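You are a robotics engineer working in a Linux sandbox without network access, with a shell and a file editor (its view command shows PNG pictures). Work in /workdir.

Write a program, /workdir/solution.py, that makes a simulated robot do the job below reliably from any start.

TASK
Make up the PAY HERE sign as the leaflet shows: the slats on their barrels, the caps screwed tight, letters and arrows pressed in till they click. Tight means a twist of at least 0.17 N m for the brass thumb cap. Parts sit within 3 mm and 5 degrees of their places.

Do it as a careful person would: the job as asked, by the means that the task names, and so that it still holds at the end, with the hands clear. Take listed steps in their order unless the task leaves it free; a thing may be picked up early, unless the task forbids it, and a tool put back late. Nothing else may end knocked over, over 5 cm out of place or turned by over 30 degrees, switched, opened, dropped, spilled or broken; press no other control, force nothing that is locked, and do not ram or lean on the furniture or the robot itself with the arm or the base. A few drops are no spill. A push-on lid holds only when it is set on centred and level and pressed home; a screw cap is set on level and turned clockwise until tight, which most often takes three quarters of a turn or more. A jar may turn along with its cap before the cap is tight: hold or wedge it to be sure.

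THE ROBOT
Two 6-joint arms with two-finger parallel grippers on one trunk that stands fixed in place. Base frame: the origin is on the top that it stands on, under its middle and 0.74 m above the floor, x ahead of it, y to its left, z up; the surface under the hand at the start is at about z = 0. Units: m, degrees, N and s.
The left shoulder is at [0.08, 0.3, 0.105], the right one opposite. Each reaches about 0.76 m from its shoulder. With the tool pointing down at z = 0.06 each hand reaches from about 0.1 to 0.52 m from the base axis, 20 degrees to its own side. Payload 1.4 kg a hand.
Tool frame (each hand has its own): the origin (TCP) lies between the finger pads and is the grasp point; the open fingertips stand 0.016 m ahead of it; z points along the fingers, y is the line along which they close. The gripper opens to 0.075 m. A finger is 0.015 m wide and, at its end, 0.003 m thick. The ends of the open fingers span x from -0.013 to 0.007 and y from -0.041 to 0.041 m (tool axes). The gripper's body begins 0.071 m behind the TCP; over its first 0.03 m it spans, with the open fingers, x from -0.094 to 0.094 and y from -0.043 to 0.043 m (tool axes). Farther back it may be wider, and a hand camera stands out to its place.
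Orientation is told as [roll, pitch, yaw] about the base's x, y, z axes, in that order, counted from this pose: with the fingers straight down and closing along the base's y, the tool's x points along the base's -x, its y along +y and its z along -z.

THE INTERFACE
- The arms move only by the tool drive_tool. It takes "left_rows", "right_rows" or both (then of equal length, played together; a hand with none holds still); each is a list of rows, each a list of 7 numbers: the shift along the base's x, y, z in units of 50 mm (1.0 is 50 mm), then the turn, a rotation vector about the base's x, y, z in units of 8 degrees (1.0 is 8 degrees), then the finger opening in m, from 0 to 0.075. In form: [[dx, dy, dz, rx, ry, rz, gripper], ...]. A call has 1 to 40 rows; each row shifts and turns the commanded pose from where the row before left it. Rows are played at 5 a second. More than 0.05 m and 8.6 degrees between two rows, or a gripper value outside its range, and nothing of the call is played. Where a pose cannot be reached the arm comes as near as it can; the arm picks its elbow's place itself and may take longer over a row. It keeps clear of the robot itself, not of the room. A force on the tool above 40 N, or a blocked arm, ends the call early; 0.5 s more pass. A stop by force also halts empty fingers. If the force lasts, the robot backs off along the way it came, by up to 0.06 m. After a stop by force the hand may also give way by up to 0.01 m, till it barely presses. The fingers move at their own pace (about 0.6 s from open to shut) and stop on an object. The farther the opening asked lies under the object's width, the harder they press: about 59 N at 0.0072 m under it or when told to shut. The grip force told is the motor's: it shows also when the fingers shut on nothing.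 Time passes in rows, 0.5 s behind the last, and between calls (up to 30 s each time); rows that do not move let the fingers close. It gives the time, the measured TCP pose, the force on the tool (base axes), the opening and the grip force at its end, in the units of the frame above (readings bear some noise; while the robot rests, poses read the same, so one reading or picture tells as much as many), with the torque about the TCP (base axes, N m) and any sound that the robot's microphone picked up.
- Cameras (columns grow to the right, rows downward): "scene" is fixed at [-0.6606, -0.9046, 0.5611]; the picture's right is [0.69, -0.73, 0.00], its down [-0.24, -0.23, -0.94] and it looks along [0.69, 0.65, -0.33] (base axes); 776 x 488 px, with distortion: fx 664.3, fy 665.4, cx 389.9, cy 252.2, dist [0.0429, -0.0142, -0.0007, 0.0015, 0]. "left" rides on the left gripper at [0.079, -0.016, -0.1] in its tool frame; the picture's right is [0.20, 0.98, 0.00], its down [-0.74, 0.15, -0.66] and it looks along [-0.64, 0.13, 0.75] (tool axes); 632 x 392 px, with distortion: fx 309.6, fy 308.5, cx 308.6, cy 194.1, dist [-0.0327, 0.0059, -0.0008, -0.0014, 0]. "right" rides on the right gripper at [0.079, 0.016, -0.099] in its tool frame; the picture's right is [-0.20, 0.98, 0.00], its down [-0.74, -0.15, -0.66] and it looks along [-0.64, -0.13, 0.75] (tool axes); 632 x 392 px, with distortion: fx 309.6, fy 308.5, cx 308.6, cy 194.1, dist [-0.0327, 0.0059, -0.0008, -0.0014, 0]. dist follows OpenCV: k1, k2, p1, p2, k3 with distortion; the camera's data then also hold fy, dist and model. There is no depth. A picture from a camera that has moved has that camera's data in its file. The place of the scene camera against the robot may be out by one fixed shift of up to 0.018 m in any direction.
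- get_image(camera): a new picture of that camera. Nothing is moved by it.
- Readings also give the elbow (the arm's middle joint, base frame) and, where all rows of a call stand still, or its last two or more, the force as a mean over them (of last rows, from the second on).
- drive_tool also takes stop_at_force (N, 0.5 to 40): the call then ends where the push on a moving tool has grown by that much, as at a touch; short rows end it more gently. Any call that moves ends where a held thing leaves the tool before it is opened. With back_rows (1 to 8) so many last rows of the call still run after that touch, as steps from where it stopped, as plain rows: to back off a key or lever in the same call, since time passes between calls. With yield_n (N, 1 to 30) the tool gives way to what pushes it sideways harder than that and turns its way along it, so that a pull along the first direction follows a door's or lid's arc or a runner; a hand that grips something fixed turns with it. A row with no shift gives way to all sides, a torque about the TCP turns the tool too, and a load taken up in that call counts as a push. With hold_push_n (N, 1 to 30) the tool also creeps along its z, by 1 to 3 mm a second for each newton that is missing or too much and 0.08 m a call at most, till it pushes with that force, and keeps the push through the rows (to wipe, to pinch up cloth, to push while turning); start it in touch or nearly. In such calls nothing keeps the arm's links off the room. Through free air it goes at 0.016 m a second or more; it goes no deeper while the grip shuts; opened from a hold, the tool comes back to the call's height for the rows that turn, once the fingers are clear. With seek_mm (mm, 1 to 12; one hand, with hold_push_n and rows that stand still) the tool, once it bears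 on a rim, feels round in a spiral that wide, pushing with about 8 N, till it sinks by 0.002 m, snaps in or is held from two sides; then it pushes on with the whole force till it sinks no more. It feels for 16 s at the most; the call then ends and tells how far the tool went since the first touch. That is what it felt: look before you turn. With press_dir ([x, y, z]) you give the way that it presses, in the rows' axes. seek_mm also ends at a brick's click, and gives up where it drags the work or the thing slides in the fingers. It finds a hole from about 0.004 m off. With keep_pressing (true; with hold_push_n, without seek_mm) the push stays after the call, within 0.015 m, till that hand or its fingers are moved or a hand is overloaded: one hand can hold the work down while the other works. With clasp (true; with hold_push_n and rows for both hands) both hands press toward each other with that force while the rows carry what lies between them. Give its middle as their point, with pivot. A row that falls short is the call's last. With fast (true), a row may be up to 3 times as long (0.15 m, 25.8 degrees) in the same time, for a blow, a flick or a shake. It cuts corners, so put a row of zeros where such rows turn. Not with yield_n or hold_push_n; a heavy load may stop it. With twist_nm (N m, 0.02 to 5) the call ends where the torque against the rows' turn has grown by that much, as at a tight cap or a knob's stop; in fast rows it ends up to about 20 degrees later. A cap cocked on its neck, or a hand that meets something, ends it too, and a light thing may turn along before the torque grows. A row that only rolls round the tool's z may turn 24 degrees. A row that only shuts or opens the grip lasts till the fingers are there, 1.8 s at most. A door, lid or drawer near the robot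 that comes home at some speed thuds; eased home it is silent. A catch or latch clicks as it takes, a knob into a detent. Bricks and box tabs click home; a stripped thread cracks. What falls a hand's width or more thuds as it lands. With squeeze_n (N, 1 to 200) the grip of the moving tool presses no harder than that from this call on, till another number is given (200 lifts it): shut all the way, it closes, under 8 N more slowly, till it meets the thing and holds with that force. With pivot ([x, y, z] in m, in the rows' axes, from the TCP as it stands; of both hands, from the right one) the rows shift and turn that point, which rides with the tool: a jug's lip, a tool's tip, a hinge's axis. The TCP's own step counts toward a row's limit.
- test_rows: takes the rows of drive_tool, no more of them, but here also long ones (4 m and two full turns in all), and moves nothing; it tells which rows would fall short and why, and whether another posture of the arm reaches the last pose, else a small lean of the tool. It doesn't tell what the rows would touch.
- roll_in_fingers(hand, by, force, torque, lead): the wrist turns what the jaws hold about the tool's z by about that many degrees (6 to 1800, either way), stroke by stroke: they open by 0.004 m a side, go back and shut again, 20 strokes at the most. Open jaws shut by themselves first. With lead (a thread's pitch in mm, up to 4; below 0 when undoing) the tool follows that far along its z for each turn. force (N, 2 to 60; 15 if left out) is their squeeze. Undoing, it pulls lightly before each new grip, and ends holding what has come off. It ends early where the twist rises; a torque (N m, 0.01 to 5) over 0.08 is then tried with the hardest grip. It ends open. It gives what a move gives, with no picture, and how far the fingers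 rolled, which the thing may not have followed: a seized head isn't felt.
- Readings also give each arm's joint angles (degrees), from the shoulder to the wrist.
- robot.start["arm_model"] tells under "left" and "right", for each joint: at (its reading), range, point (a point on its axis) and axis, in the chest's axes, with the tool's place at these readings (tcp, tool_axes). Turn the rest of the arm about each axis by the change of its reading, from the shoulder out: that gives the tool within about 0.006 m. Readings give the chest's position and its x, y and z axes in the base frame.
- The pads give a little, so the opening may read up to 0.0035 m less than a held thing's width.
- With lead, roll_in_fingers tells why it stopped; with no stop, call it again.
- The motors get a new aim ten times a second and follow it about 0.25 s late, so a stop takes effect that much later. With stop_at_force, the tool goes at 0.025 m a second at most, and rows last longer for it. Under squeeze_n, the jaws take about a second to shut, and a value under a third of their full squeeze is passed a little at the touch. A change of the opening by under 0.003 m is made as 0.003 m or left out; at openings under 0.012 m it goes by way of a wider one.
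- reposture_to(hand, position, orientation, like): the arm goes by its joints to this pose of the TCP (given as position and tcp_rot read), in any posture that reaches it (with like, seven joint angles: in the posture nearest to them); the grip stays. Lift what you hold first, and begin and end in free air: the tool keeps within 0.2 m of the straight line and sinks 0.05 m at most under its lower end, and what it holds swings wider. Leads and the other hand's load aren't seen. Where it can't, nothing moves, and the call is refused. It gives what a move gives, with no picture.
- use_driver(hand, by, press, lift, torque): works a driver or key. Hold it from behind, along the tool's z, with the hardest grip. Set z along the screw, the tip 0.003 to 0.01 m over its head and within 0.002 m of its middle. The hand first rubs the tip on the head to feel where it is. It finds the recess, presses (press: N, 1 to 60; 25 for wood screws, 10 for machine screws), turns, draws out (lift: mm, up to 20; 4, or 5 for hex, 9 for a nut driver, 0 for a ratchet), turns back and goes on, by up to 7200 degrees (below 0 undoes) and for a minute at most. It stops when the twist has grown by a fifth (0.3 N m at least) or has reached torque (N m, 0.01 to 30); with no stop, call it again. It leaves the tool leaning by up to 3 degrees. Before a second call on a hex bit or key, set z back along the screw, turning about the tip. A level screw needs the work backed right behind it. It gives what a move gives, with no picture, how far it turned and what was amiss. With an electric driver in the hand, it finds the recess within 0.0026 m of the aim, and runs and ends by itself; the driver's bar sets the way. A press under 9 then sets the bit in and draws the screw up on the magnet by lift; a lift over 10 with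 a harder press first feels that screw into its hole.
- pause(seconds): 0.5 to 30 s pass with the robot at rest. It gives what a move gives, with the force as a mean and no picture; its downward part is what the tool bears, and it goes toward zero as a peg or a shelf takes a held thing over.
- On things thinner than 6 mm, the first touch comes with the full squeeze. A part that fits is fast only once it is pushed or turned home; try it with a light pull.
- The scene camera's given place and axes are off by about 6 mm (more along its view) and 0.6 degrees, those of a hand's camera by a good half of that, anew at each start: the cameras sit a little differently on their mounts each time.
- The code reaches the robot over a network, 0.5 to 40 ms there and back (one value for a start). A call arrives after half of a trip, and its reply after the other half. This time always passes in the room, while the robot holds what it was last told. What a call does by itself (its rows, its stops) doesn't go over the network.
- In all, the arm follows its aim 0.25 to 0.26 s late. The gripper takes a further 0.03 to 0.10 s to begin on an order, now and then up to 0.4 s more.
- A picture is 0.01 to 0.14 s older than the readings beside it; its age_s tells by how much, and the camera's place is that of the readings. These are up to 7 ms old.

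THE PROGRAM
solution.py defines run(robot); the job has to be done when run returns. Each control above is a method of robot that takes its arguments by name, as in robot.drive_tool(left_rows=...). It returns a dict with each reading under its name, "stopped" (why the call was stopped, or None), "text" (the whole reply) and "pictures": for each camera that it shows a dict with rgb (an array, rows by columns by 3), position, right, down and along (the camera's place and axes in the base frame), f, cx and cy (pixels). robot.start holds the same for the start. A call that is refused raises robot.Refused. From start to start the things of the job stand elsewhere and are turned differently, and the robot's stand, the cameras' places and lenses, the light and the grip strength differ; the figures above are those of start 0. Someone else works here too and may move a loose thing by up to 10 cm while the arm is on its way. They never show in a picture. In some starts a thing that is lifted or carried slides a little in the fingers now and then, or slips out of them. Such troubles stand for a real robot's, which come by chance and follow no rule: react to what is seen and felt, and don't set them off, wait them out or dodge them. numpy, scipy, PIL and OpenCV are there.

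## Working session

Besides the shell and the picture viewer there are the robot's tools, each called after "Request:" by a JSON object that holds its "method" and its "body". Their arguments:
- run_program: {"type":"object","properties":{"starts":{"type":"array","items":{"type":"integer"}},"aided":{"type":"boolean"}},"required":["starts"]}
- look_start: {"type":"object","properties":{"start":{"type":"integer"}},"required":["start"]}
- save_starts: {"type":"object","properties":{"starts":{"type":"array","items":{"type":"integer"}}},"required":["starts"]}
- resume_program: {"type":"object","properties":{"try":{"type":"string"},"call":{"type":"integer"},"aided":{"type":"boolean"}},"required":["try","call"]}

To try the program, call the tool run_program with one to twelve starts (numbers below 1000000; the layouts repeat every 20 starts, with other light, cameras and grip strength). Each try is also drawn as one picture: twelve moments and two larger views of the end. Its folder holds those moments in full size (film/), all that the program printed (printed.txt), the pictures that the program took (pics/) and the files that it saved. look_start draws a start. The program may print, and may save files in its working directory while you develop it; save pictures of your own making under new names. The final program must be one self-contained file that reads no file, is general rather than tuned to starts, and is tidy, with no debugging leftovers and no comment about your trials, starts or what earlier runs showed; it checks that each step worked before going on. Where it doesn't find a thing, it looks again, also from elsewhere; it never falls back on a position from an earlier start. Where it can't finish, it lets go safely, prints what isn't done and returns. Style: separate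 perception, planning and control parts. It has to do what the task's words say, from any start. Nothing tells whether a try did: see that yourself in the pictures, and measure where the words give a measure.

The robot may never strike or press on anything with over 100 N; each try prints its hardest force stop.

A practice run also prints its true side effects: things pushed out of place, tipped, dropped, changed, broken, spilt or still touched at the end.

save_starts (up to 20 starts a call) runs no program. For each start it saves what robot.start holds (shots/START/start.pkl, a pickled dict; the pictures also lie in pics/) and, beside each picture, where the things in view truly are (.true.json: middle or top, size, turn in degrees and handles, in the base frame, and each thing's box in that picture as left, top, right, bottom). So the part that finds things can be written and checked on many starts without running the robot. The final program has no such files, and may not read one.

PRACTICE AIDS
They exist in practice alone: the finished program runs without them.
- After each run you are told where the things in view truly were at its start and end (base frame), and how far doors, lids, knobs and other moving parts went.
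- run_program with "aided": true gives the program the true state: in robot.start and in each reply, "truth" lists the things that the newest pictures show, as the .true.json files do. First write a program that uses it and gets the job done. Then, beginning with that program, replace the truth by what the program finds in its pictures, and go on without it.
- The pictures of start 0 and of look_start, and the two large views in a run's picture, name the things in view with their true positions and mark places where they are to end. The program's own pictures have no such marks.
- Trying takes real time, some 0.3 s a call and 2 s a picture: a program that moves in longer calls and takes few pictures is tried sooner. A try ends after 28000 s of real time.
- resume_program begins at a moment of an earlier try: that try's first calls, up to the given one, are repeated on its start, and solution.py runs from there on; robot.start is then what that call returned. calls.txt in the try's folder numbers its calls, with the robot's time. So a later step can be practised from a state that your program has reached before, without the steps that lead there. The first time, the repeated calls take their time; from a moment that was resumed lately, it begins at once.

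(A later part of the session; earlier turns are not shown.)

```bash
cd /workdir && cat src/60_planning.py src/70_arms.py
```

```text
# =====================================================================
# Planning: grasps, places to set a part down, and ways through the air
# =====================================================================

# Where a part can be pinched: x, y (mm), the direction away from the camera (degrees), width (mm), cost.
PINCHES = {
    "E": [(-1, 0, 0, 44, 0), (-1, 0, 180, 44, 0), (-1.5, 0, 90, 25.8, 0.5), (-1.5, 0, -90, 25.8, 0.5)],
    "H": [(0, 0, 90, 32.6, 0), (0, 0, -90, 32.6, 0), (11, 0, 0, 44, 0.5), (-11, 0, 180, 44, 0.5)],
    "P": [(-9, 0, 0, 44, 0), (-9, 0, 180, 44, 0), (0, 8, 90, 32, 0.7), (0, 8, -90, 32, 0.7)],
    "R": [(-10, 0, 0, 44, 0), (-10, 0, 180, 44, 0), (-0.7, 8.5, 90, 32.2, 0.7), (-0.7, 8.5, -90, 32.2, 0.7)],
    "A": [(6.5, 0, 0, 44, 0), (-6.5, 0, 180, 44, 0)],
    "Y": [(0, -12, -90, 10.3, 0.5), (6, 0, 0, 44, 0), (-6, 0, 180, 44, 0)],
    "arrow": [(0, 9, 90, 12.4, 0), (0, 0, 0, 44, 1), (0, 0, 180, 44, 1)],
    "barrel": [(0, 0, heading, 20, 0) for heading in range(0, 360, 15)],
    "cap": [(0, 0, heading, 25, 0) for heading in range(0, 360, 15)],
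    **{slat: [(0, 0, 0, 56, 0), (0, 0, 180, 56, 0)] for slat in SLATS},
}
# Pinches that are good enough to fetch a part, but not to fit it.
ROUGH_PINCHES = {
    "A": [(1.6 * s, -16.6, heading * s, 36.7, 1) for s in (-1, 1) for heading in (73, -107)],
    "Y": [(0, -17, 90, 10.3, 1)],
    "arrow": [(0, 15, -90, 12.4, 1)] + [(7 * s, -9.8, heading * s, 26.3, 1) for s in (-1, 1) for heading in (130, -50)],
    **{slat: [(x, 0, heading, 56, abs(x) / 12) for x in (-50, -25, 25, 50) for heading in (0, 180)] for slat in SLATS},
}
PINCH_DEPTH = {"barrel": 0.013, "cap": 0.0105}
LIFT = 0.022
REGRASP_COST = 9.0
PARKED = np.array([55, -5, 115, 75, 0, 0]) * DEG
SURVEY = np.array([(swing, 6, 99, 81, -40, -75) for swing in (65, 35, 5, -20, -45)] + [(-40, 0, 100, 78, 0, 0)]
                  + [(swing, 4, 101, 81, 40, 85) for swing in (-70, -45, -20, 5, 30, 58)]) * DEG
LOOKOUTS = np.array([(swing, *reach, sway, roll) for swing in range(-100, 101, 20)
                     for reach in ((-14, 114, 80), (4, 98, 80), (22, 78, 83), (40, 54, 85))
                     for sway in (-35, 0, 35) for roll in (-110, -55, 0, 55, 110)]) * DEG


def mirrored(hand, q):
    return q * (SIDE[hand], 1, 1, 1, SIDE[hand], SIDE[hand])


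@dataclass(eq=False)
class Grasp:
    offset: np.ndarray   # the tool in the part's axes
    width: float
    opening: float
    tilt: float          # about the line along which the fingers close
    cost: float
    square: bool         # whether the pads lie flat on the part from the first
    settled: np.ndarray  # the offset once the squeeze has turned the part flat to the pads


@dataclass(eq=False)
class Carry:
    """One trip of a part, to its slot or to a place from where it is easier to take."""
    cost: float
    hand: str
    grasp: Grasp
    goal: np.ndarray
    final: bool


def pinch_grasp(kind, pinch, tilt, lean=0, askew=0, square=True):
    """The grasp with the tool tilted in its fingers' plane, leaning across it and turned askew; None if too shallow."""
    x, y, heading, width, cost = pinch
    cost += abs(tilt) / 8 + (tilt / 20) ** 2 + abs(lean) / 5 + (lean / 12) ** 2 + abs(askew) / 8
    tilt, lean, askew, width = tilt * DEG, lean * DEG, askew * DEG, width * MM
    opening = min(MAX_OPENING, round(width + (0.012 if lean else 0.014) + 0.012 * abs(askew), 3))
    slope = width / 2 * abs(np.tan(lean))
    depth = min(PINCH_DEPTH.get(kind, 0.009) + slope, HEIGHT[kind] - 0.001 - (opening / 2 + 0.002) * abs(np.sin(lean)))
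    depth -= 0.005 * abs(np.sin(tilt))
    if depth + 0.004 * abs(np.sin(tilt)) - slope < 0.003:
        return None
    offset, settled = (pose(rz(heading * DEG + share * askew) @ rx(share * lean) @ ry(-tilt) @ DOWN, (x * MM, y * MM, -depth))
                       @ pose(None, (0, 0, -FINGERTIP)) for share in (1, 0))
    return Grasp(offset, width, opening, tilt, cost, square and not (lean or askew), settled)


@functools.lru_cache(maxsize=None)
def grasps(kind):
    return [pinch_grasp(kind, pinch, tilt) for pinch in PINCHES[kind] for tilt in (0, 10, 20, 30, 38, -12, -24)]


@functools.lru_cache(maxsize=None)
def rough_grasps(kind):
    pinches = [(pinch, True) for pinch in PINCHES[kind]] + [(pinch, False) for pinch in ROUGH_PINCHES.get(kind, ())]
    ways = list(itertools.product((0, 10, 20, 30, 38, -12, -24, -32, -39), (0,) if kind in SLATS else range(-35, 36, 7),
                                  (0, -14, 14) if kind in LETTERS else (0,)))
    wide = list(filter(None, (pinch_grasp(kind, pinch, *way, square) for pinch, square in pinches for way in ways)))
    return wide + [replace(grasp, opening=round(grasp.width + 0.006, 3), cost=grasp.cost + 3) for grasp in wide if grasp.square]


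@functools.lru_cache(maxsize=None)
def gripper_points(hand, opening):
    """Points on the outside of the gripper, its camera and the wrist, in the tool's axes."""
    edges = [FINGER_OUTER, FINGER_FRONT, np.vstack([FINGER_BACK, (-0.094, 0.01, -0.071)]),
             np.array([(-5.6, 2, 15.8), (-28, 6, -13), (-50, 18, -52)]) * MM]
    line = np.vstack([np.linspace(a, b, 5)[:-1] for edge in edges for a, b in zip(edge, edge[1:])])
    cube = np.array(list(itertools.product((-1, 1), repeat=3)))
    body = [(x, y, z) for x in (-0.094, -0.045, 0.012) for y in (-0.05, 0, 0.05) for z in (-0.071, -0.11)]
    wrist = [(x, y, z) for x in (-0.085, -0.005) for y in (-0.04, 0.04) for z in (-0.16, -0.22)]
    return np.vstack([finger_points(line, -1, opening), finger_points(line, 1, opening), body, wrist,
                      CAMERA_MOUNT[hand][:3, 3] + (0.006, 0, -0.006) + 0.02 * cube])


def skin(kind):
    """Points all over a part's underside."""
    outline = footprint(kind)
    if kind in SLATS:
        outline = np.array([(x, y) for x in np.linspace(-0.15, 0.15, 21) for y in (-0.028, 0, 0.028)])
    return at_height(np.vstack([outline, (0, 0)]), -HEIGHT[kind])


class Obstacles:
    """The bench's height map, grown by a few margins."""
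    CORE, TIGHT, NEAR, WIDE = -0.002, 0.002, 0.006, 0.014

    def __init__(self, heights):
        self.grown = {margin: (cv2.dilate if margin > 0 else cv2.erode)(heights, disc(2 * abs(margin) / FINE.pace + 1.5))
                      for margin in (self.CORE, self.TIGHT, self.NEAR, self.WIDE)}

    def room(self, points, margin):
        """The least height of a cloud of points, or of each of many, over the grown map."""
        return np.min(points[..., 2] - FINE.value(self.grown[margin], points), axis=-1)

    def crowding(self, points):
        core, tight = (np.clip(-self.room(points, margin), 0, 0.02) for margin in (self.CORE, self.TIGHT))
        return ((core > 0) * 12 + core * 1500 + (tight > 0) * 7 + tight * 300
                + (self.room(points, self.NEAR) < -0.001) * 2.0 + (self.room(points, self.WIDE) < -0.001) * 0.7)


class Planner:
    def __init__(self, world):
        self.world, self.estimator = world, world.estimator
        self.failures = []   # tool poses that did not work, with their hands

    def slack(self, hand, T):
        """How far the joints stay from their limits at these tool poses; negative if out of reach."""
        q, (low, high) = self.estimator.joints(hand, T), self.estimator.limits(hand)
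        return np.nan_to_num(np.minimum(q - low, high - q).min(axis=-1), nan=-1.0)

    def visit_cost(self, hand, poses, options, obstacles, rise=LIFT):
        """For each of a part's poses and each grasp, the cost of bringing the tool there from above."""
        tools = poses[:, None] @ np.array([grasp.offset for grasp in options])
        slack = np.minimum(self.slack(hand, tools), self.slack(hand, raised(tools, rise)))
        cost = np.where(slack > 1.5 * DEG, 2 * np.exp(-slack / (5 * DEG)), np.inf)
        openings = np.array([grasp.opening for grasp in options])
        for opening in np.unique(openings):
            chosen = np.isfinite(cost) & (openings == opening)
            if chosen.any():
                low = tools[chosen]
                room = np.minimum(*(body_room(hand, self.estimator.joints(hand, T), opening) for T in (low, raised(low, rise))))
                cost[chosen] += np.where(room > -0.004, 6 * np.exp(-np.maximum(room, -0.004) / 0.005), np.inf)
                cost[chosen] += obstacles.crowding(apply(low, gripper_points(hand, opening)))
        for failed in (T for other, T in self.failures if other == hand):
            alike = np.einsum("...ij,ij", tools[..., :3, :3], failed[:3, :3]) > 1 + 2 * np.cos(22 * DEG)
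            cost += 7 * (alike & (norm(tools[..., :3, 3] - failed[:3, 3]) < 0.02))
        return cost

    def allows(self, hand, tools, opening, obstacles, margin=Obstacles.TIGHT, room=0.0):
        """Whether the tool can have these poses without meeting anything."""
        return ((self.slack(hand, tools) > 1.5 * DEG) & (body_room(hand, self.estimator.joints(hand, tools), opening) > 0.003)
                & (obstacles.room(apply(tools, gripper_points(hand, opening)), margin) > room))

    def taking_cost(self, hand, poses, options, obstacles):
        return self.visit_cost(hand, poses, options, obstacles) + [grasp.cost for grasp in options]

    def fitting_cost(self, hand, slot, obstacles):
        """The poses in which a part fills its slot, and for each of them and each grasp the cost of fitting it."""
        turns = np.arange(0, 360, 15) if slot.kind in BRASS else (0, 180) if slot.kind == "H" else (0,)
        seats = self.world.place_of(slot) @ pose(rz(np.array(turns) * DEG))
        cost = self.visit_cost(hand, seats, grasps(slot.kind), obstacles, LEAD_IN[slot.kind] + 0.008)
        if slot.kind == "cap":   # leave room for a first stroke
            cost = cost + np.minimum(np.roll(cost, 7, axis=0), 3)
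        tilts = np.abs([grasp.tilt for grasp in grasps(slot.kind)])
        return seats, cost + np.where(tilts > (0 if slot.kind == "cap" else 21 * DEG), np.inf, tilts / (4 * DEG))

    def resting_places(self, kind, obstacles):
        """The poses in which a part can be set down on a free, level top between the arms."""
        poses = []
        for x, y in itertools.product(np.arange(0.09, 0.47, 0.02), np.arange(-0.44, 0.45, 0.02)):
            floor = self.world.floor(x, y)[0]
            if kind in SLATS or (floor == 0 and abs(y) < 0.3 or abs(floor - PLATE_SIZE[2]) < 0.002) and (
                    obstacles.room(at_height(circle(0.018 if kind in BRASS else 0.028, 12, (x, y)), floor),
                                   obstacles.NEAR) > -0.002
                    and obstacles.room(np.array([[x, y, floor]]), obstacles.WIDE) > -0.002):
                poses += [flat(x, y, floor + HEIGHT[kind], yaw * DEG) for yaw in range(0, 360, 15 if kind in SLATS else 30)]
        poses = np.array(poses).reshape(-1, 4, 4)
        if kind in SLATS:
            underside = apply(poses, skin(kind))
            level = np.abs(FINE.value(obstacles.grown[obstacles.TIGHT], underside) - underside[..., 2]) < 0.002
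            poses = poses[(obstacles.room(underside, obstacles.NEAR) > -0.002) & level[:, 15:48].all(axis=1)]
        return poses

    def direct_carry(self, part, slot, obstacles):
        options, plans = grasps(part.kind), []
        for hand in HANDS:
            seats, cost = self.fitting_cost(hand, slot, obstacles)
            cost = cost + self.taking_cost(hand, part.pose[None], options, obstacles)
            seat, k = np.unravel_index(np.argmin(cost), cost.shape)
            plans.append(Carry(cost[seat, k], hand, options[k], seats[seat], True))
        return min(plans, key=lambda plan: plan.cost)

    def onward_cost(self, part, places, slot, obstacles):
        """For each place, what it costs to take the part by way of it to its slot."""
        same = 12 if slot.kind in BRASS else 1   # a round part's turn makes no difference
        costs = [self.taking_cost(hand, places[::same], grasps(slot.kind), obstacles)
                 + self.fitting_cost(hand, slot, obstacles)[1].min(axis=0) for hand in HANDS]
        distance = norm(places[:, :2, 3] - self.world.place_of(slot)[:2, 3])
        return (np.minimum(np.repeat(np.min(costs, axis=(0, 2)), same), 30 + 50 * distance)
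                + 2 * norm(places[:, :2, 3] - part.pose[:2, 3]))

    def staged_carry(self, part, slot, obstacles):
        """The best trip to a resting place on the way to the slot."""
        places = self.resting_places(part.kind, obstacles)
        plans = [Carry(np.inf, None, None, None, False)]
        if not len(places):
            return plans[0]
        onward = self.onward_cost(part, places, slot, obstacles) + REGRASP_COST
        for hand in HANDS:
            taking = self.taking_cost(hand, part.pose[None], rough_grasps(part.kind), obstacles)[0]
            best = [k for k in np.argsort(taking)[:10] if np.isfinite(taking[k])]
            if best:
                options = [rough_grasps(part.kind)[k] for k in best]
                settled = [replace(grasp, offset=grasp.settled) for grasp in options]
                cost = taking[best] + self.visit_cost(hand, places, settled, obstacles) + onward[:, None]
                place, k = np.unravel_index(np.argmin(cost), cost.shape)
                plans.append(Carry(cost[place, k], hand, options[k], places[place], False))
        return min(plans, key=lambda plan: plan.cost)

    def resting_place(self, hand, part, grasp, slot):
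        """Where to set down a part that is held with this grasp."""
        obstacles = Obstacles(self.world.heights())
        places = self.resting_places(part.kind, obstacles)
        if not len(places):
            return part.pose
        cost = self.visit_cost(hand, places, [grasp], obstacles)[:, 0] + self.onward_cost(part, places, slot, obstacles)
        return places[np.argmin(cost)] if np.isfinite(cost.min()) else part.pose

    def next_carry(self, slots):
        """The easiest trip of any part toward any of these slots, as part, slot and carry; None if there is none."""
        world, plans = self.world, []
        begun = {world.slot_under(part): part for part in world.stock() if world.slot_under(part) in slots}
        for part in world.stock():
            fitting = [slot for slot in slots if slot.kind == part.kind and (begun.get(slot) is part or not begun)]
            obstacles = Obstacles(world.heights(without=part)) if fitting else None
            for slot in fitting:
                carry = self.direct_carry(part, slot, obstacles)
                in_the_way = any(other is not part and gap(other.pose, carry.goal) < 0.03 for other in world.loose)
                plans.append((carry.cost + 2 * gap(part.pose, carry.goal) + 30 * in_the_way, part, slot, carry))
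        if plans and not begun and min(plan[0] for plan in plans) > REGRASP_COST:
            for part, slot in {part: slot for _, part, slot, _ in plans}.items():
                carry = self.staged_carry(part, slot, Obstacles(world.heights(without=part)))
                plans.append((carry.cost, part, slot, carry))
        plans = [plan for plan in plans if np.isfinite(plan[0])]
        return min(plans, key=lambda plan: plan[0])[1:] if plans else None

    def stroke(self, hand, seat, grasp):
        """The least and the greatest angle to which a cap can be turned from the pose seat with this grasp."""
        angles = np.arange(-250, 251, 5) * DEG
        free = self.allows(hand, seat @ pose(rz(angles)) @ grasp.offset, grasp.opening, Obstacles(self.world.heights()))
        return (np.max(angles[~free & (angles < 0)], initial=angles[0]) + 7 * DEG,
                np.min(angles[~free & (angles > 0)], initial=angles[-1]) - 7 * DEG)

    def next_lookout(self, hand_in_use):
        """The hand and the joint readings from which most is to be found; None if all has been looked at."""
        obstacles, best = Obstacles(self.world.heights()), (1.5, None)
        for hand in HANDS:
            view = self.world.last_view[hand]
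            tools, cover = self.estimator.tool(hand, LOOKOUTS, 0), view.cover(grow=15)
            free = self.allows(hand, tools, 0.03, obstacles, obstacles.WIDE, 0.05) & (tools[:, 1, 3] * SIDE[hand] > -0.1)
            for q, tool in zip(LOOKOUTS[free], tools[free]):
                gain = self.world.doubt @ clearness(view, tool @ view.mount, cover) * (1 if hand == hand_in_use else 0.7)
                best = max(best, (gain, (hand, q)), key=lambda choice: choice[0])
        return best[1]

    def reachable_above(self, hand, T, rise, opening):
        """A pose over T, drawn back toward the arm's base as far as the joints ask."""
        inward = (BASE[hand] - T[:3, 3]) * (1, 1, 0)
        inward /= norm(inward)
        poses = np.array([pose(turn(np.cross((0, 0, 1), inward) * lean) @ T[:3, :3], T[:3, 3] + rise * (inward * back + (0, 0, 1)))
                          for lean, back in itertools.product(np.arange(0, 31, 3) * DEG, (0, 0.3, 0.6, -0.4))])
        free = self.allows(hand, poses, round(opening, 3), Obstacles(self.world.heights()), Obstacles.NEAR, 0.005)
        return poses[np.argmax(free)] if free.any() else raised(T, LIFT)

    def route(self, hand, start, goal, opening, load=()):
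        """Joint readings to pass through, so that the hand and the points of its load stay clear on the way."""
        obstacles = Obstacles(self.world.heights())
        points = np.vstack([gripper_points(hand, round(opening, 2)), *load])

        def drawn_in(q, share, swung, aside):
            return q + share * (np.r_[q[0] * (1 - swung) + aside * DEG, np.array([-8, 108, 80]) * DEG, q[4:]] - q)

        @functools.lru_cache(maxsize=None)
        def room(a, b):
            q = np.linspace(a, b, int(np.abs(np.subtract(a, b)).max() / (2 * DEG)) + 2)
            reached = apply(self.estimator.tool(hand, q, 0), points)
            return np.stack([obstacles.room(reached, obstacles.WIDE), obstacles.room(reached, obstacles.TIGHT),
                             body_room(hand, q, opening, load)], axis=-1)

        ends = [(share, 0, 0) for share in (0, 0.15, 0.3, 0.5, 0.75, 1)] + [(share, 0.6, 0) for share in (0.3, 0.6, 1)]
        ends += [(share, 0, aside) for share in (0.55, 0.9) for aside in (-28, -14, 14, 28)]
        best = (-np.inf, [goal])
        for up, down in sorted(itertools.product(ends, ends), key=lambda pair: np.abs(pair).sum()):
            way = list(dict.fromkeys(map(tuple, (start, drawn_in(start, *up), drawn_in(goal, *down), goal))))
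            if len(way) < 2:
                break
            rooms = np.concatenate([room(a, b) for a, b in zip(way, way[1:])])
            growth = np.array([0.003, 0.003, 0.001]) * (np.arange(len(rooms))[:, None] - 1)
            wanted = np.minimum((0.016, 0.016, 0.012), np.minimum(rooms[0] + growth, rooms[-1] + growth[::-1]))
            spare = np.sum(np.clip((rooms - wanted).min(axis=0), -0.05, 0) * (0.2, 1, 1))
            if spare > best[0] + 0.0005:
                best = (spare, [np.array(q) for q in way[1:]])
            if spare >= 0:
                break
        log('route', hand, 'spare', best[0] * 1000) if -1 < best[0] < 0 else None  #D
        return best[1]


# =====================================================================
# Control: moving an arm
# =====================================================================

ROW_SHIFT, ROW_TURN = 0.05, 8 * DEG


class Setback(Exception):
    """A step did not work; the bench has to be looked at again."""


class Arm:
    """One arm. Poses given to it and told by it are true ones, as the estimator has them."""

    def __init__(self, robot, hand, estimator):
        self.robot, self.hand, self.estimator = robot, hand, estimator
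        self.lag, self.q = 0.0, None
        self.note(robot.start)
        self.origin = self.read   # what the tool would read if nothing held it back
        self.asked_opening = min(self.opening, MAX_OPENING)
        self.clicked = False

    def note(self, reply):
        roll, pitch, yaw = np.array(reply[f"{self.hand}_tcp_rot"]) * DEG
        self.read = pose(rz(yaw) @ ry(pitch) @ rx(roll) @ DOWN, reply[f"{self.hand}_position"])
        self.opening = reply[f"{self.hand}_width"]
        self.force = np.array(reply[f"{self.hand}_ft_force"])
        self.moment = np.array(reply[f"{self.hand}_moment"])
        self.follow(inverse(self.hand, self.read))
        return reply

    def follow(self, q):
        """Keeps track of the side of its play that the base joint is on."""
        if self.q is not None:
            self.lag = float(np.clip(self.lag + (q[0] - self.q[0]) / USUAL_PLAY, -1, 1))
        self.q = q

    @property
    def pose(self):
        return self.estimator.tool(self.hand, self.q, self.lag)

    def picture(self):
        view = View(self.hand, self.robot.get_image(camera=self.hand)["pictures"][self.hand], self.opening, self.lag)
        self.q = view.q
        return view

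    def drive(self, path, opening=None, hold=0, pushing=False, **options):
        """Plays a list of poses, given as they will read, and tells why it was stopped, if it was.

        The soft arm rests a little off its command. In free air the next move makes up for that; when it is
        pushing against something, it does not."""
        if opening is not None:
            self.asked_opening = float(np.clip(opening, 0, MAX_OPENING))
        rows, last = [], self.origin
        for T in path:
            shift, rotation = T[:3, 3] - last[:3, 3], turn_vector(T[:3, :3] @ last[:3, :3].T)
            count = int(max(norm(shift) / ROW_SHIFT, norm(rotation) / ROW_TURN) * 1.02) + 1
            rows += [[*map(float, np.r_[shift / ROW_SHIFT, rotation / ROW_TURN] / count), self.asked_opening]] * count
            last = T
        rows += [[0, 0, 0, 0, 0, 0, self.asked_opening]] * hold
        for first in range(0, len(rows), 40):
            reply = self.note(self.robot.drive_tool(**{f"{self.hand}_rows": rows[first:first + 40]}, **options))
            self.clicked |= "snap" in reply.get("heard", "")
            stopped = reply["stopped"] or ("out of reach" if "out of reach" in reply["text"] else None)
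            log('    SAID', said(reply)) if said(reply) else None  #D
            if stopped:
                break
        self.origin = last if pushing and not stopped else self.read
        if stopped and "left the tool" in stopped:
            raise Setback("the part slipped out of the fingers")
        return stopped

    def swing(self, *goals, opening=None, pace=0.04):
        """Goes through joint readings, each leg a straight line in the joints' space."""
        path, start = [], self.q
        for goal in goals:
            probes = [forward(self.hand, q) for q in np.linspace(start, goal, 9)]
            steps = np.array([difference(a, b) for a, b in zip(probes, probes[1:])])
            count = int(8 * max(norm(steps[:, :3]).max() / pace, norm(steps[:, 3:]).max() / ROW_TURN * 1.05)) + 1
            path += [forward(self.hand, q) for q in np.linspace(start, goal, count + 1)[1:]]
            start = goal
        return self.drive(path, opening, hold=1)

    def reading_for(self, T):
        """The pose that the tool will read when it truly has the pose T, as far as the joints allow."""
        q = self.estimator.joints(self.hand, T, self.lag)
        if not np.all(np.isfinite(q)):
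            return self.read
        lag = np.clip(self.lag + (q[0] - self.q[0]) / (2 * USUAL_PLAY), -1, 1)
        q = self.estimator.joints(self.hand, T, lag)
        return forward(self.hand, np.clip(q, *self.estimator.limits(self.hand)))

    def go(self, *goals, pace=0.015, opening=None, hold=1, **options):
        """Goes through these poses in straight lines, by at most pace a row."""
        path, start = [], self.pose @ inv(self.read) @ self.origin
        for goal in goals:
            way = difference(start, goal)
            count = int(max(norm(way[:3]) / pace, norm(way[3:]) / (7 * DEG))) + 1
            path += [self.reading_for(blend(start, goal, k / count)) for k in range(1, count + 1)]
            start = goal
        return self.drive(path, opening, hold, **options)

    def settle(self, T, within=0.0008, tries=3):
        """Makes up for what the last move fell short of the pose T, unless something holds the tool back."""
        for _ in range(tries):
            before = self.pose
            miss = difference(before, T)
            if norm(miss[:3]) < within and norm(miss[3:]) < 1.0 * DEG or self.go(T):
                break
            if norm(miss[:3]) > 0.003 and norm((self.pose - before)[:3, 3]) < 0.25 * norm(miss[:3]):
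                self.origin = moved(self.read, 2 * (T - self.pose)[:3, 3])
                raise Setback("something is in the way")

    def press(self, force, rows):
        """Creeps straight down till the tool pushes with this force."""
        self.drive([], hold=rows, hold_push_n=force, press_dir=[0, 0, -1])

    def grip(self, opening):
        self.drive([], opening, hold=1, pushing=self.origin is not self.read)
```

```bash
cd /workdir/dev && cat t5.py mock.py t10.py; (timeout 560 python3 t5.py "range(20)" 2>&1 | cut -c1-220 | tail -40)
```

```text
from util import *
import time,pickle,sol
sol._LOG['file']=open('/dev/null','w')
for s in eval(sys.argv[1]):
    V=[v for v in load_views(f'{"007" if s<10 else "011"}_start{s}')]; w=World(); t=time.time(); w.set_out(V); G=gauge(w,s); line=f'{s} {time.time()-t:.0f}s plate {yaw_of(w.estimator.poses["plate"])/DEG:.0f}'
    pickle.dump(w,open(f'../tmp/w{s}.pkl','wb'))
    for k,n in NEEDED.items():
        if k in SLATS: continue
        P=[p for p in w.loose if p.kind==k]; line+=f' | {k}'+(f' **{len(P)}/{n}**' if len(P)!=n else '')
        for p in P:
            T=G@p.pose; c=apply(T,(0,0,-HEIGHT[k]/2)); tr=[t for t in truth(s) if kind_of(t['name'])==k and norm(t['centre'][:2]-c[:2])<0.02]
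            line+=f' {p.quality:.2f}'+((f'({norm(tr[0]["centre"]-c)*1000:.0f}'+(f',{wrap(yaw_of(T)-tr[0]["yaw"]*DEG)/DEG:.0f}°' if k in LETTERS else '')+(f',t{tilt_of(T)/DEG:.0f}/{tr[0]["tilt"]}' if k in LEAN else '')+')') if tr else (f'@{c[:2]}' if len(P)!=n else '(?)'))
    print(line,flush=True)
"""ideal robot, stubbed perception: catches slips in the control code and shows routes"""
from util import *
import pickle,time,sol
class Mock:
    def __init__(s,start):
        s.start=start; s._count=0; s.r={k:v for k,v in start.items() if k!='pictures'}; s.T={}; s.t=0; s.turned=0
        for h in HANDS:
            a,b,c=np.array(start[h+'_tcp_rot'])*DEG; s.T[h]=pose(rz(c)@ry(b)@rx(a)@DOWN,start[h+'_position'])
    def drive_tool(s,**k):
        s._count+=1; h='left' if 'left_rows' in k else 'right'; rows=k[h+'_rows']; assert 1<=len(rows)<=40; s.t+=0.2*len(rows)+0.5
        for r in (rows[:2] if 'twist_nm' in k and s.turned>=5 else rows):
            assert norm(np.array(r[:3]))<=1.001 and norm(np.array(r[3:6]))<=1.07 and 0<=r[6]<=0.075
            s.T[h]=pose(turn(np.array(r[3:6])*8*DEG)@s.T[h][:3,:3],s.T[h][:3,3]+np.array(r[:3])*.05)
        r=dict(s.r,stopped=None,text='',t=s.t)
        r[h+'_position']=s.T[h][:3,3]; r[h+'_tcp_rot']=Rotation.from_matrix(s.T[h][:3,:3]@DOWN).as_euler('xyz',degrees=True); r[h+'_width']=max(rows[-1][6],s.width)
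        r[h+'_moment']=[0,0,0.4 if s.turned>=6 else 0]
        s.r=dict(r)
        if 'hold_push_n' in k: r['heard']='snap'
        if 'twist_nm' in k:
            s.turned+=1
            if s.turned>=6: r['stopped']='torque'
        return r
for n in eval(sys.argv[1]):
    run=f'{"007" if n<10 else "011"}_start{n}'; V=load_views(run); t0=time.time()
    R=Mock(next(records(run))[2]); R.width=0; sol._LOG.update(file=open(f'../tmp/mock{n}.txt','w'),robot=R); M=SignMaker(R)
    w=pickle.load(open(f'../tmp/w{n}.pkl','rb')); M.world=w; M.planner=Planner(w)
    for a in M.arms.values(): a.estimator=w.estimator; a.swing(mirrored(a.hand,PARKED))
    M.survey=lambda:None; sol.checkpoint=lambda *a:None
    def look():
        v=w.last_view[M.arm.hand]; v.camera=M.arm.pose@v.mount; R.t+=1.4; return v
    M.look=look; w.find_again=lambda v,p:True; sol.in_fingers=lambda v,k,a,b,f:(a,False)
    def spot(v): w.doubt*=1-0.85*clearness(v,v.camera,v.cover(grow=15))
    w.spot_parts=spot
    pinch=M.pinch
    def p2(part,slot,g): R.width=g.width; R.turned=0; pinch(part,slot,g)
    M.pinch=p2
    route=M.planner.route
    def r2(hand,a,b,opening,load=()):
        way=route(hand,a,b,opening,load); ob=Obstacles(w.heights()); pts=np.vstack([gripper_points(hand,round(opening,2)),*load]); Q=[a]+way
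        q=np.vstack([np.linspace(x,y,40) for x,y in zip(Q,Q[1:])]); room=ob.room(apply(w.estimator.tool(hand,q,0),pts),ob.TIGHT); br=body_room(hand,q,opening,load)
        if room.min()<0.002 or br.min()<min(0.002,br[0],br[-1])-0.001:
            print('  route',n,hand,f'room {room.min()*1000:.0f} at {room.argmin()}/{len(q)} body {br.min()*1000:.0f} at {br.argmin()}',[np.round(x/DEG).astype(int).tolist() for x in Q])
        return way
    M.planner.route=r2
    try: M.make_sign(); M.withdraw()
    except Exception: import traceback; print(traceback.format_exc()[-300:])
    L=open(f'../tmp/mock{n}.txt').read().splitlines()
    print(n,f'cpu {time.time()-t0:.0f}s sim {R.t:.0f}s calls {R._count}','undone',[s.kind for s in w.slots if not s.done],'plans',sum('PLAN' in l for l in L),'search',sum('SEARCH' in l for l in L),[l for l in L if 'SETBACK' in l][:4],flush=True)
from util import *
import pickle
def fits_of(run):
    f=open(path(run)+'/fits.pkl','rb'); out={}
    while True:
        try: c,k,X=pickle.load(f)
        except Exception: return out
        out.setdefault(c,[]).append((k,X))
def some_views(run,calls):
    V=[]; op={h:0.075 for h in HANDS}
    for i,(n,k,r) in enumerate(records(run,False)):
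        for h in HANDS: op[h]=r.get(h+'_width',op[h])
        if n=='get_image' and (i in calls or i<55):
            p=r['pictures'][k['camera']]; p['rgb']=cv2.imdecode(p['png'],1); v=View(k['camera'],p,op[k['camera']]); v.call=i; V.append(v)
        if i>max(calls): break
    white={h:table_colour([v for v in V if v.hand==h and v.call<55][:12]) for h in HANDS}
    for v in V: v.white=white[v.hand]
    return [v for v in V if v.call in calls]
if __name__=='__main__':
  rows=[]
  for s in range(10):
    run=f'012_start{s}'; F=fits_of(run); calls=[c for c in F if 55<c<190 and any(k=='plate' for k,_ in F[c])][::2]
    for v in some_views(run,calls):
        X=[X for k,X in F[v.call] if k=='plate'][0]; eye=inv(X)[:3,3]; cover=v.cover(grow=6); fa=PLATE_RIM.facing(eye)
        foot=replace(PLATE_RIM,points=PLATE_RIM.points-(0,0,0.018))
        groups={'far':PLATE_RIM[fa<-0.01],'neartop':PLATE_RIM[fa>0.45].mixed((0,-1,0)),'midtop':PLATE_RIM[(fa>0.15)&(fa<0.45)].mixed((0,-1,0)),'foot':foot[fa>0.15],'foot0':foot[(fa>0.01)&(fa<0.15)],'marks':PLATE_MARKS,'stud':Edges.join([circle_edges(c,STUD_LENGTH,STUD_RADIUS-0.0009,12,BLUE_FALLS) for c in STUDS])}
        for g,e in groups.items():
            if not len(e): continue
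            ins=apply(X,e.points); ok=v.sample(cover,v.project(ins),cv2.INTER_NEAREST,HIDDEN)<HIDDEN; e=e[ok]
            if not len(e): continue
            px,nm=v.trace(e,X); off,st=edge_search(v,px,nm,e.mix,4); ins=apply(X,e.points)
            dz=np.sum((v.project(apply(X,e.points+(0,0,0.001)))-px)*nm,axis=1)
            rows+=[(g,d,o,t,z) for d,o,t,z in zip(norm(ins),off,st,dz)]
  for g in groups:
    R=np.array([r[1:] for r in rows if r[0]==g]); line=g
    for a,b in ((0,.15),(.15,.22),(.22,.3),(.3,.6)):
        Q=R[(R[:,0]>a)&(R[:,0]<b)]
        if len(Q)>10:
            c=Q[:,2]>1.3; m=np.median(Q[c,1]); line+=f' | {len(Q)} st{np.median(Q[:,2]):.1f} off{m:.2f} met{np.mean(c&(abs(Q[:,1]-m)<0.9)):.2f}'+(f' z{np.median(Q[c,1]/Q[c,3]):.1f}' if 'foot' in g or 'top' in g else '')
    print(line)
0 7s plate -90 | barrel 0.95(1) 0.93(1) 0.95(2) 0.81(1) | cap 0.96(3) 0.87(1) 0.84(1) 0.82(1) | arrow 0.94(3,-1°) 0.95(0,0°) | P 0.98(?) | A 1.00(?) | Y 1.00(1,-1°,t17/16) | H 0.99(1,-180°) | E 0.95(3,-1°) 0.96(?) | R 0.
1 7s plate -90 | barrel 0.97(1) 0.94(0) 0.94(1) 0.94(1) | cap 0.98(0) 0.96(1) 0.98(4) 0.91(1) | arrow 0.95(2,0°) 0.95(1,0°) | P 1.00(1,-1°) | A 1.00(1,0°,t14/15) | Y 1.00(1,-0°,t1/0) | H 0.99(2,-0°) | E 0.97(?) 0.96(?) |
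2 9s plate -90 | barrel 0.97(0) 0.97(2) 0.98(1) 0.95(1) | cap 0.98(1) 0.99(1) 0.96(4) 0.99(3) | arrow 0.94(?) 0.85(4,-0°) | P 0.99(2,1°) | A 0.99(2,1°,t15/15) | Y 0.99(?) | H 0.99(1,180°) | E 0.96(1,-0°) 0.97(?) | R 1.00
3 9s plate -90 | barrel 0.97(1) 0.94(1) 0.96(?) 0.93(1) | cap 0.86(0) 0.97(1) 0.91(1) 0.93(1) | arrow 0.93(1,-1°) 0.98(1,-1°) | P 0.99(3,0°) | A 1.00(1,1°,t15/15) | Y 1.00(4,-1°,t17/16) | H 1.00(4,180°) | E 0.98(?) 0.97(
4 8s plate -90 | barrel 0.95(3) 0.97(2) 0.97(2) 0.97(2) | cap 0.97(1) 0.98(1) 0.99(1) 0.88(0) | arrow 0.88(1,-0°) 0.93(2,-0°) | P 0.98(2,1°) | A 1.00(1,1°,t16/15) | Y 1.00(1,-1°,t17/16) | H 0.99(1,-0°) | E 0.95(?) 0.97(?
5 9s plate -90 | barrel 0.84(1) 0.99(1) 0.98(1) 0.96(1) | cap 0.96(1) 0.97(1) 0.99(1) 0.94(1) | arrow 0.84(2,-0°) 0.71(1,-0°) | P 0.99(2,0°) | A 1.00(1,0°,t2/0) | Y 1.00(1,-0°,t17/16) | H 0.99(1,180°) | E 0.96(?) 0.96(?)
6 8s plate -90 | barrel 0.92(1) 0.98(0) 0.93(2) 0.97(0) | cap 0.96(0) 0.96(2) 0.88(3) 0.99(0) | arrow 0.93(3,2°) 0.96(1,-0°) | P 0.99(2,1°) | A 0.98(1,1°,t15/15) | Y 1.00(2,0°,t15/16) | H 0.99(0,180°) | E 0.96(?) 0.97(?)
7 8s plate -90 | barrel 0.97(0) 0.96(0) 0.96(4) 0.99(1) | cap 0.99(2) 0.98(1) 0.97(2) 0.98(1) | arrow 0.97(1,-0°) 0.97(2,-0°) | P 1.00(2,0°) | A 1.00(?) | Y 1.00(1,-0°,t0/0) | H 0.99(1,-180°) | E 0.97(2,0°) 0.97(?) | R 0
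8 8s plate -90 | barrel 0.93(1) 0.97(0) 0.88(0) 0.91(?) | cap 0.97(0) 0.87(1) 0.97(1) 0.97(1) | arrow 0.98(3,0°) 0.97(1,1°) | P 0.99(2,0°) | A 1.00(1,1°,t16/15) | Y 1.00(4,-0°,t1/0) | H 0.98(1,-179°) | E 0.98(2,-0°) 0.97
9 8s plate -90 | barrel 0.96(?) 0.96(3) 0.98(3) 0.97(2) | cap 0.98(0) 0.98(1) 0.97(2) 0.97(3) | arrow 0.96(2,-0°) 0.76(1,-0°) | P 0.99(2,1°) | A **0/1** | Y 1.00(1,-0°,t16/16) | H 0.99(2,-180°) | E 0.97(?) 0.97(2,0°) | R
10 9s plate -89 | barrel 0.98(1) 0.91(0) 0.93(0) 0.85(1) | cap 0.83(1) 0.98(1) 0.95(0) 0.82(1) | arrow 0.97(1,-0°) 0.95(1,-1°) | P 0.99(1,1°) | A 0.99(1,-1°,t1/0) | Y 1.00(1,-1°,t17/16) | H 1.00(1,-0°) | E 0.96(?) 0.96(?
11 9s plate -90 | barrel 0.95(1) 0.95(0) 0.97(0) 0.94(1) | cap 0.97(1) 0.98(1) 0.93(2) 0.95(2) | arrow 0.74(1,-0°) 0.77(1,-1°) | P 0.98(2,0°) | A 1.00(2,1°,t15/15) | Y 1.00(0,-1°,t15/16) | H 1.00(2,-180°) | E 0.96(?) 0.9
12 8s plate -90 | barrel 0.98(1) 0.98(1) 0.94(1) 0.95(2) | cap 0.97(1) 0.88(1) 0.97(1) 0.99(2) | arrow 0.95(2,-0°) 0.75(2,-1°) | P 0.98(1,-0°) | A 1.00(1,1°,t15/15) | Y 0.98(0,-1°,t16/16) | H 0.99(2,179°) | E 0.97(?) 0.9
13 8s plate -90 | barrel 0.98(1) 0.99(1) 0.88(0) 0.87(1) | cap 0.97(?) 0.97(1) 0.95(1) 0.95(1) | arrow 0.98(6,-0°) 0.98(1,0°) | P 0.98(2,0°) | A 1.00(2,1°,t15/15) | Y 1.00(0,-0°,t16/16) | H 0.99(5,-0°) | E 0.97(?) 0.97(1
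14 8s plate -90 | barrel 0.93(1) 0.99(2) 0.98(1) 0.95(1) | cap 0.95(1) 0.98(2) 0.98(2) 0.98(1) | arrow 0.94(2,-1°) 0.98(2,0°) | P 0.99(2,-0°) | A 0.99(2,-0°,t2/0) | Y 1.00(0,-1°,t17/16) | H 0.99(2,180°) | E 0.97(?) 0.97(
15 8s plate -90 | barrel 0.97(1) 0.97(1) 0.96(2) 0.98(1) | cap 0.96(1) 0.97(3) 0.98(3) 0.96(1) | arrow 0.94(1,-0°) 0.78(1,-0°) | P 0.99(2,0°) | A 1.00(3,0°,t15/15) | Y 1.00(2,0°,t1/0) | H 0.99(2,1°) | E 0.96(?) 0.96(?) |
16 8s plate -90 | barrel 0.99(1) 0.98(1) 0.96(1) 0.89(1) | cap 0.98(0) 0.83(1) 0.76(0) 0.93(2) | arrow 0.96(2,-0°) 0.94(1,1°) | P 0.98(1,1°) | A 1.00(1,1°,t16/15) | Y 0.98(1,-0°,t16/16) | H 1.00(1,-179°) | E 0.99(?) 0.96
17 8s plate -90 | barrel 0.94(1) 0.98(4) 0.96(4) 0.97(2) | cap 0.98(2) 0.99(1) 0.98(2) 0.91(2) | arrow **1/2** 0.95(2,-1°) | P 0.99(2,-0°) | A 0.99(2,0°,t15/15) | Y 1.00(?) | H 1.00(1,0°) | E 0.98(1,-1°) 0.95(?) | R 0.99
18 9s plate -90 | barrel 0.96(0) 0.98(1) 0.97(1) 0.96(1) | cap 0.97(1) 0.98(1) 0.98(?) 0.91(3) | arrow 0.97(2,-0°) 0.97(1,1°) | P 0.99(2,-0°) | A 0.97(2,0°,t15/15) | Y 1.00(3,-1°,t17/16) | H 1.00(1,0°) | E 0.97(2,-0°) 0.
19 9s plate -90 | barrel 0.95(1) 0.87(0) 0.96(1) 0.89(1) | cap 0.94(1) 0.84(1) 0.89(2) 0.83(1) | arrow 0.95(2,0°) 0.97(1,0°) | P 0.98(1,1°) | A 1.00(1,1°,t14/15) | Y 1.00(3,-1°,t18/16) | H 1.00(4,1°) | E 0.96(?) 0.98(?) 
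```

```bash
cd /workdir/dev && (timeout 570 python3 mock.py "[0,6,8,19,10]" > ../tmp/m1.txt 2>&1 & timeout 570 python3 mock.py "[15,17,18,11,12]" > ../tmp/m2.txt 2>&1; wait); cut -c1-260 ../tmp/m1.txt ../tmp/m2.txt
```

```text
0 cpu 46s sim 1433s calls 622 undone [] plans 24 search 0 []
6 cpu 39s sim 1355s calls 565 undone [] plans 22 search 0 []
8 cpu 61s sim 1422s calls 624 undone [] plans 24 search 0 []
19 cpu 56s sim 1424s calls 548 undone [] plans 24 search 0 ['c321 t0 SETBACK the cap does not get tight']
10 cpu 36s sim 1451s calls 581 undone [] plans 24 search 0 ['c366 t0 SETBACK the cap does not get tight']
15 cpu 73s sim 1470s calls 586 undone [] plans 26 search 0 ['c306 t0 SETBACK the cap does not get tight']
17 cpu 83s sim 1386s calls 410 undone ['arrow', 'H', 'E', 'R', 'E'] plans 19 search 62 []
18 cpu 58s sim 1110s calls 386 undone [] plans 23 search 0 []
11 cpu 70s sim 1171s calls 401 undone [] plans 25 search 0 []
12 cpu 51s sim 1454s calls 588 undone [] plans 25 search 0 ['c372 t0 SETBACK the cap does not get tight']
```

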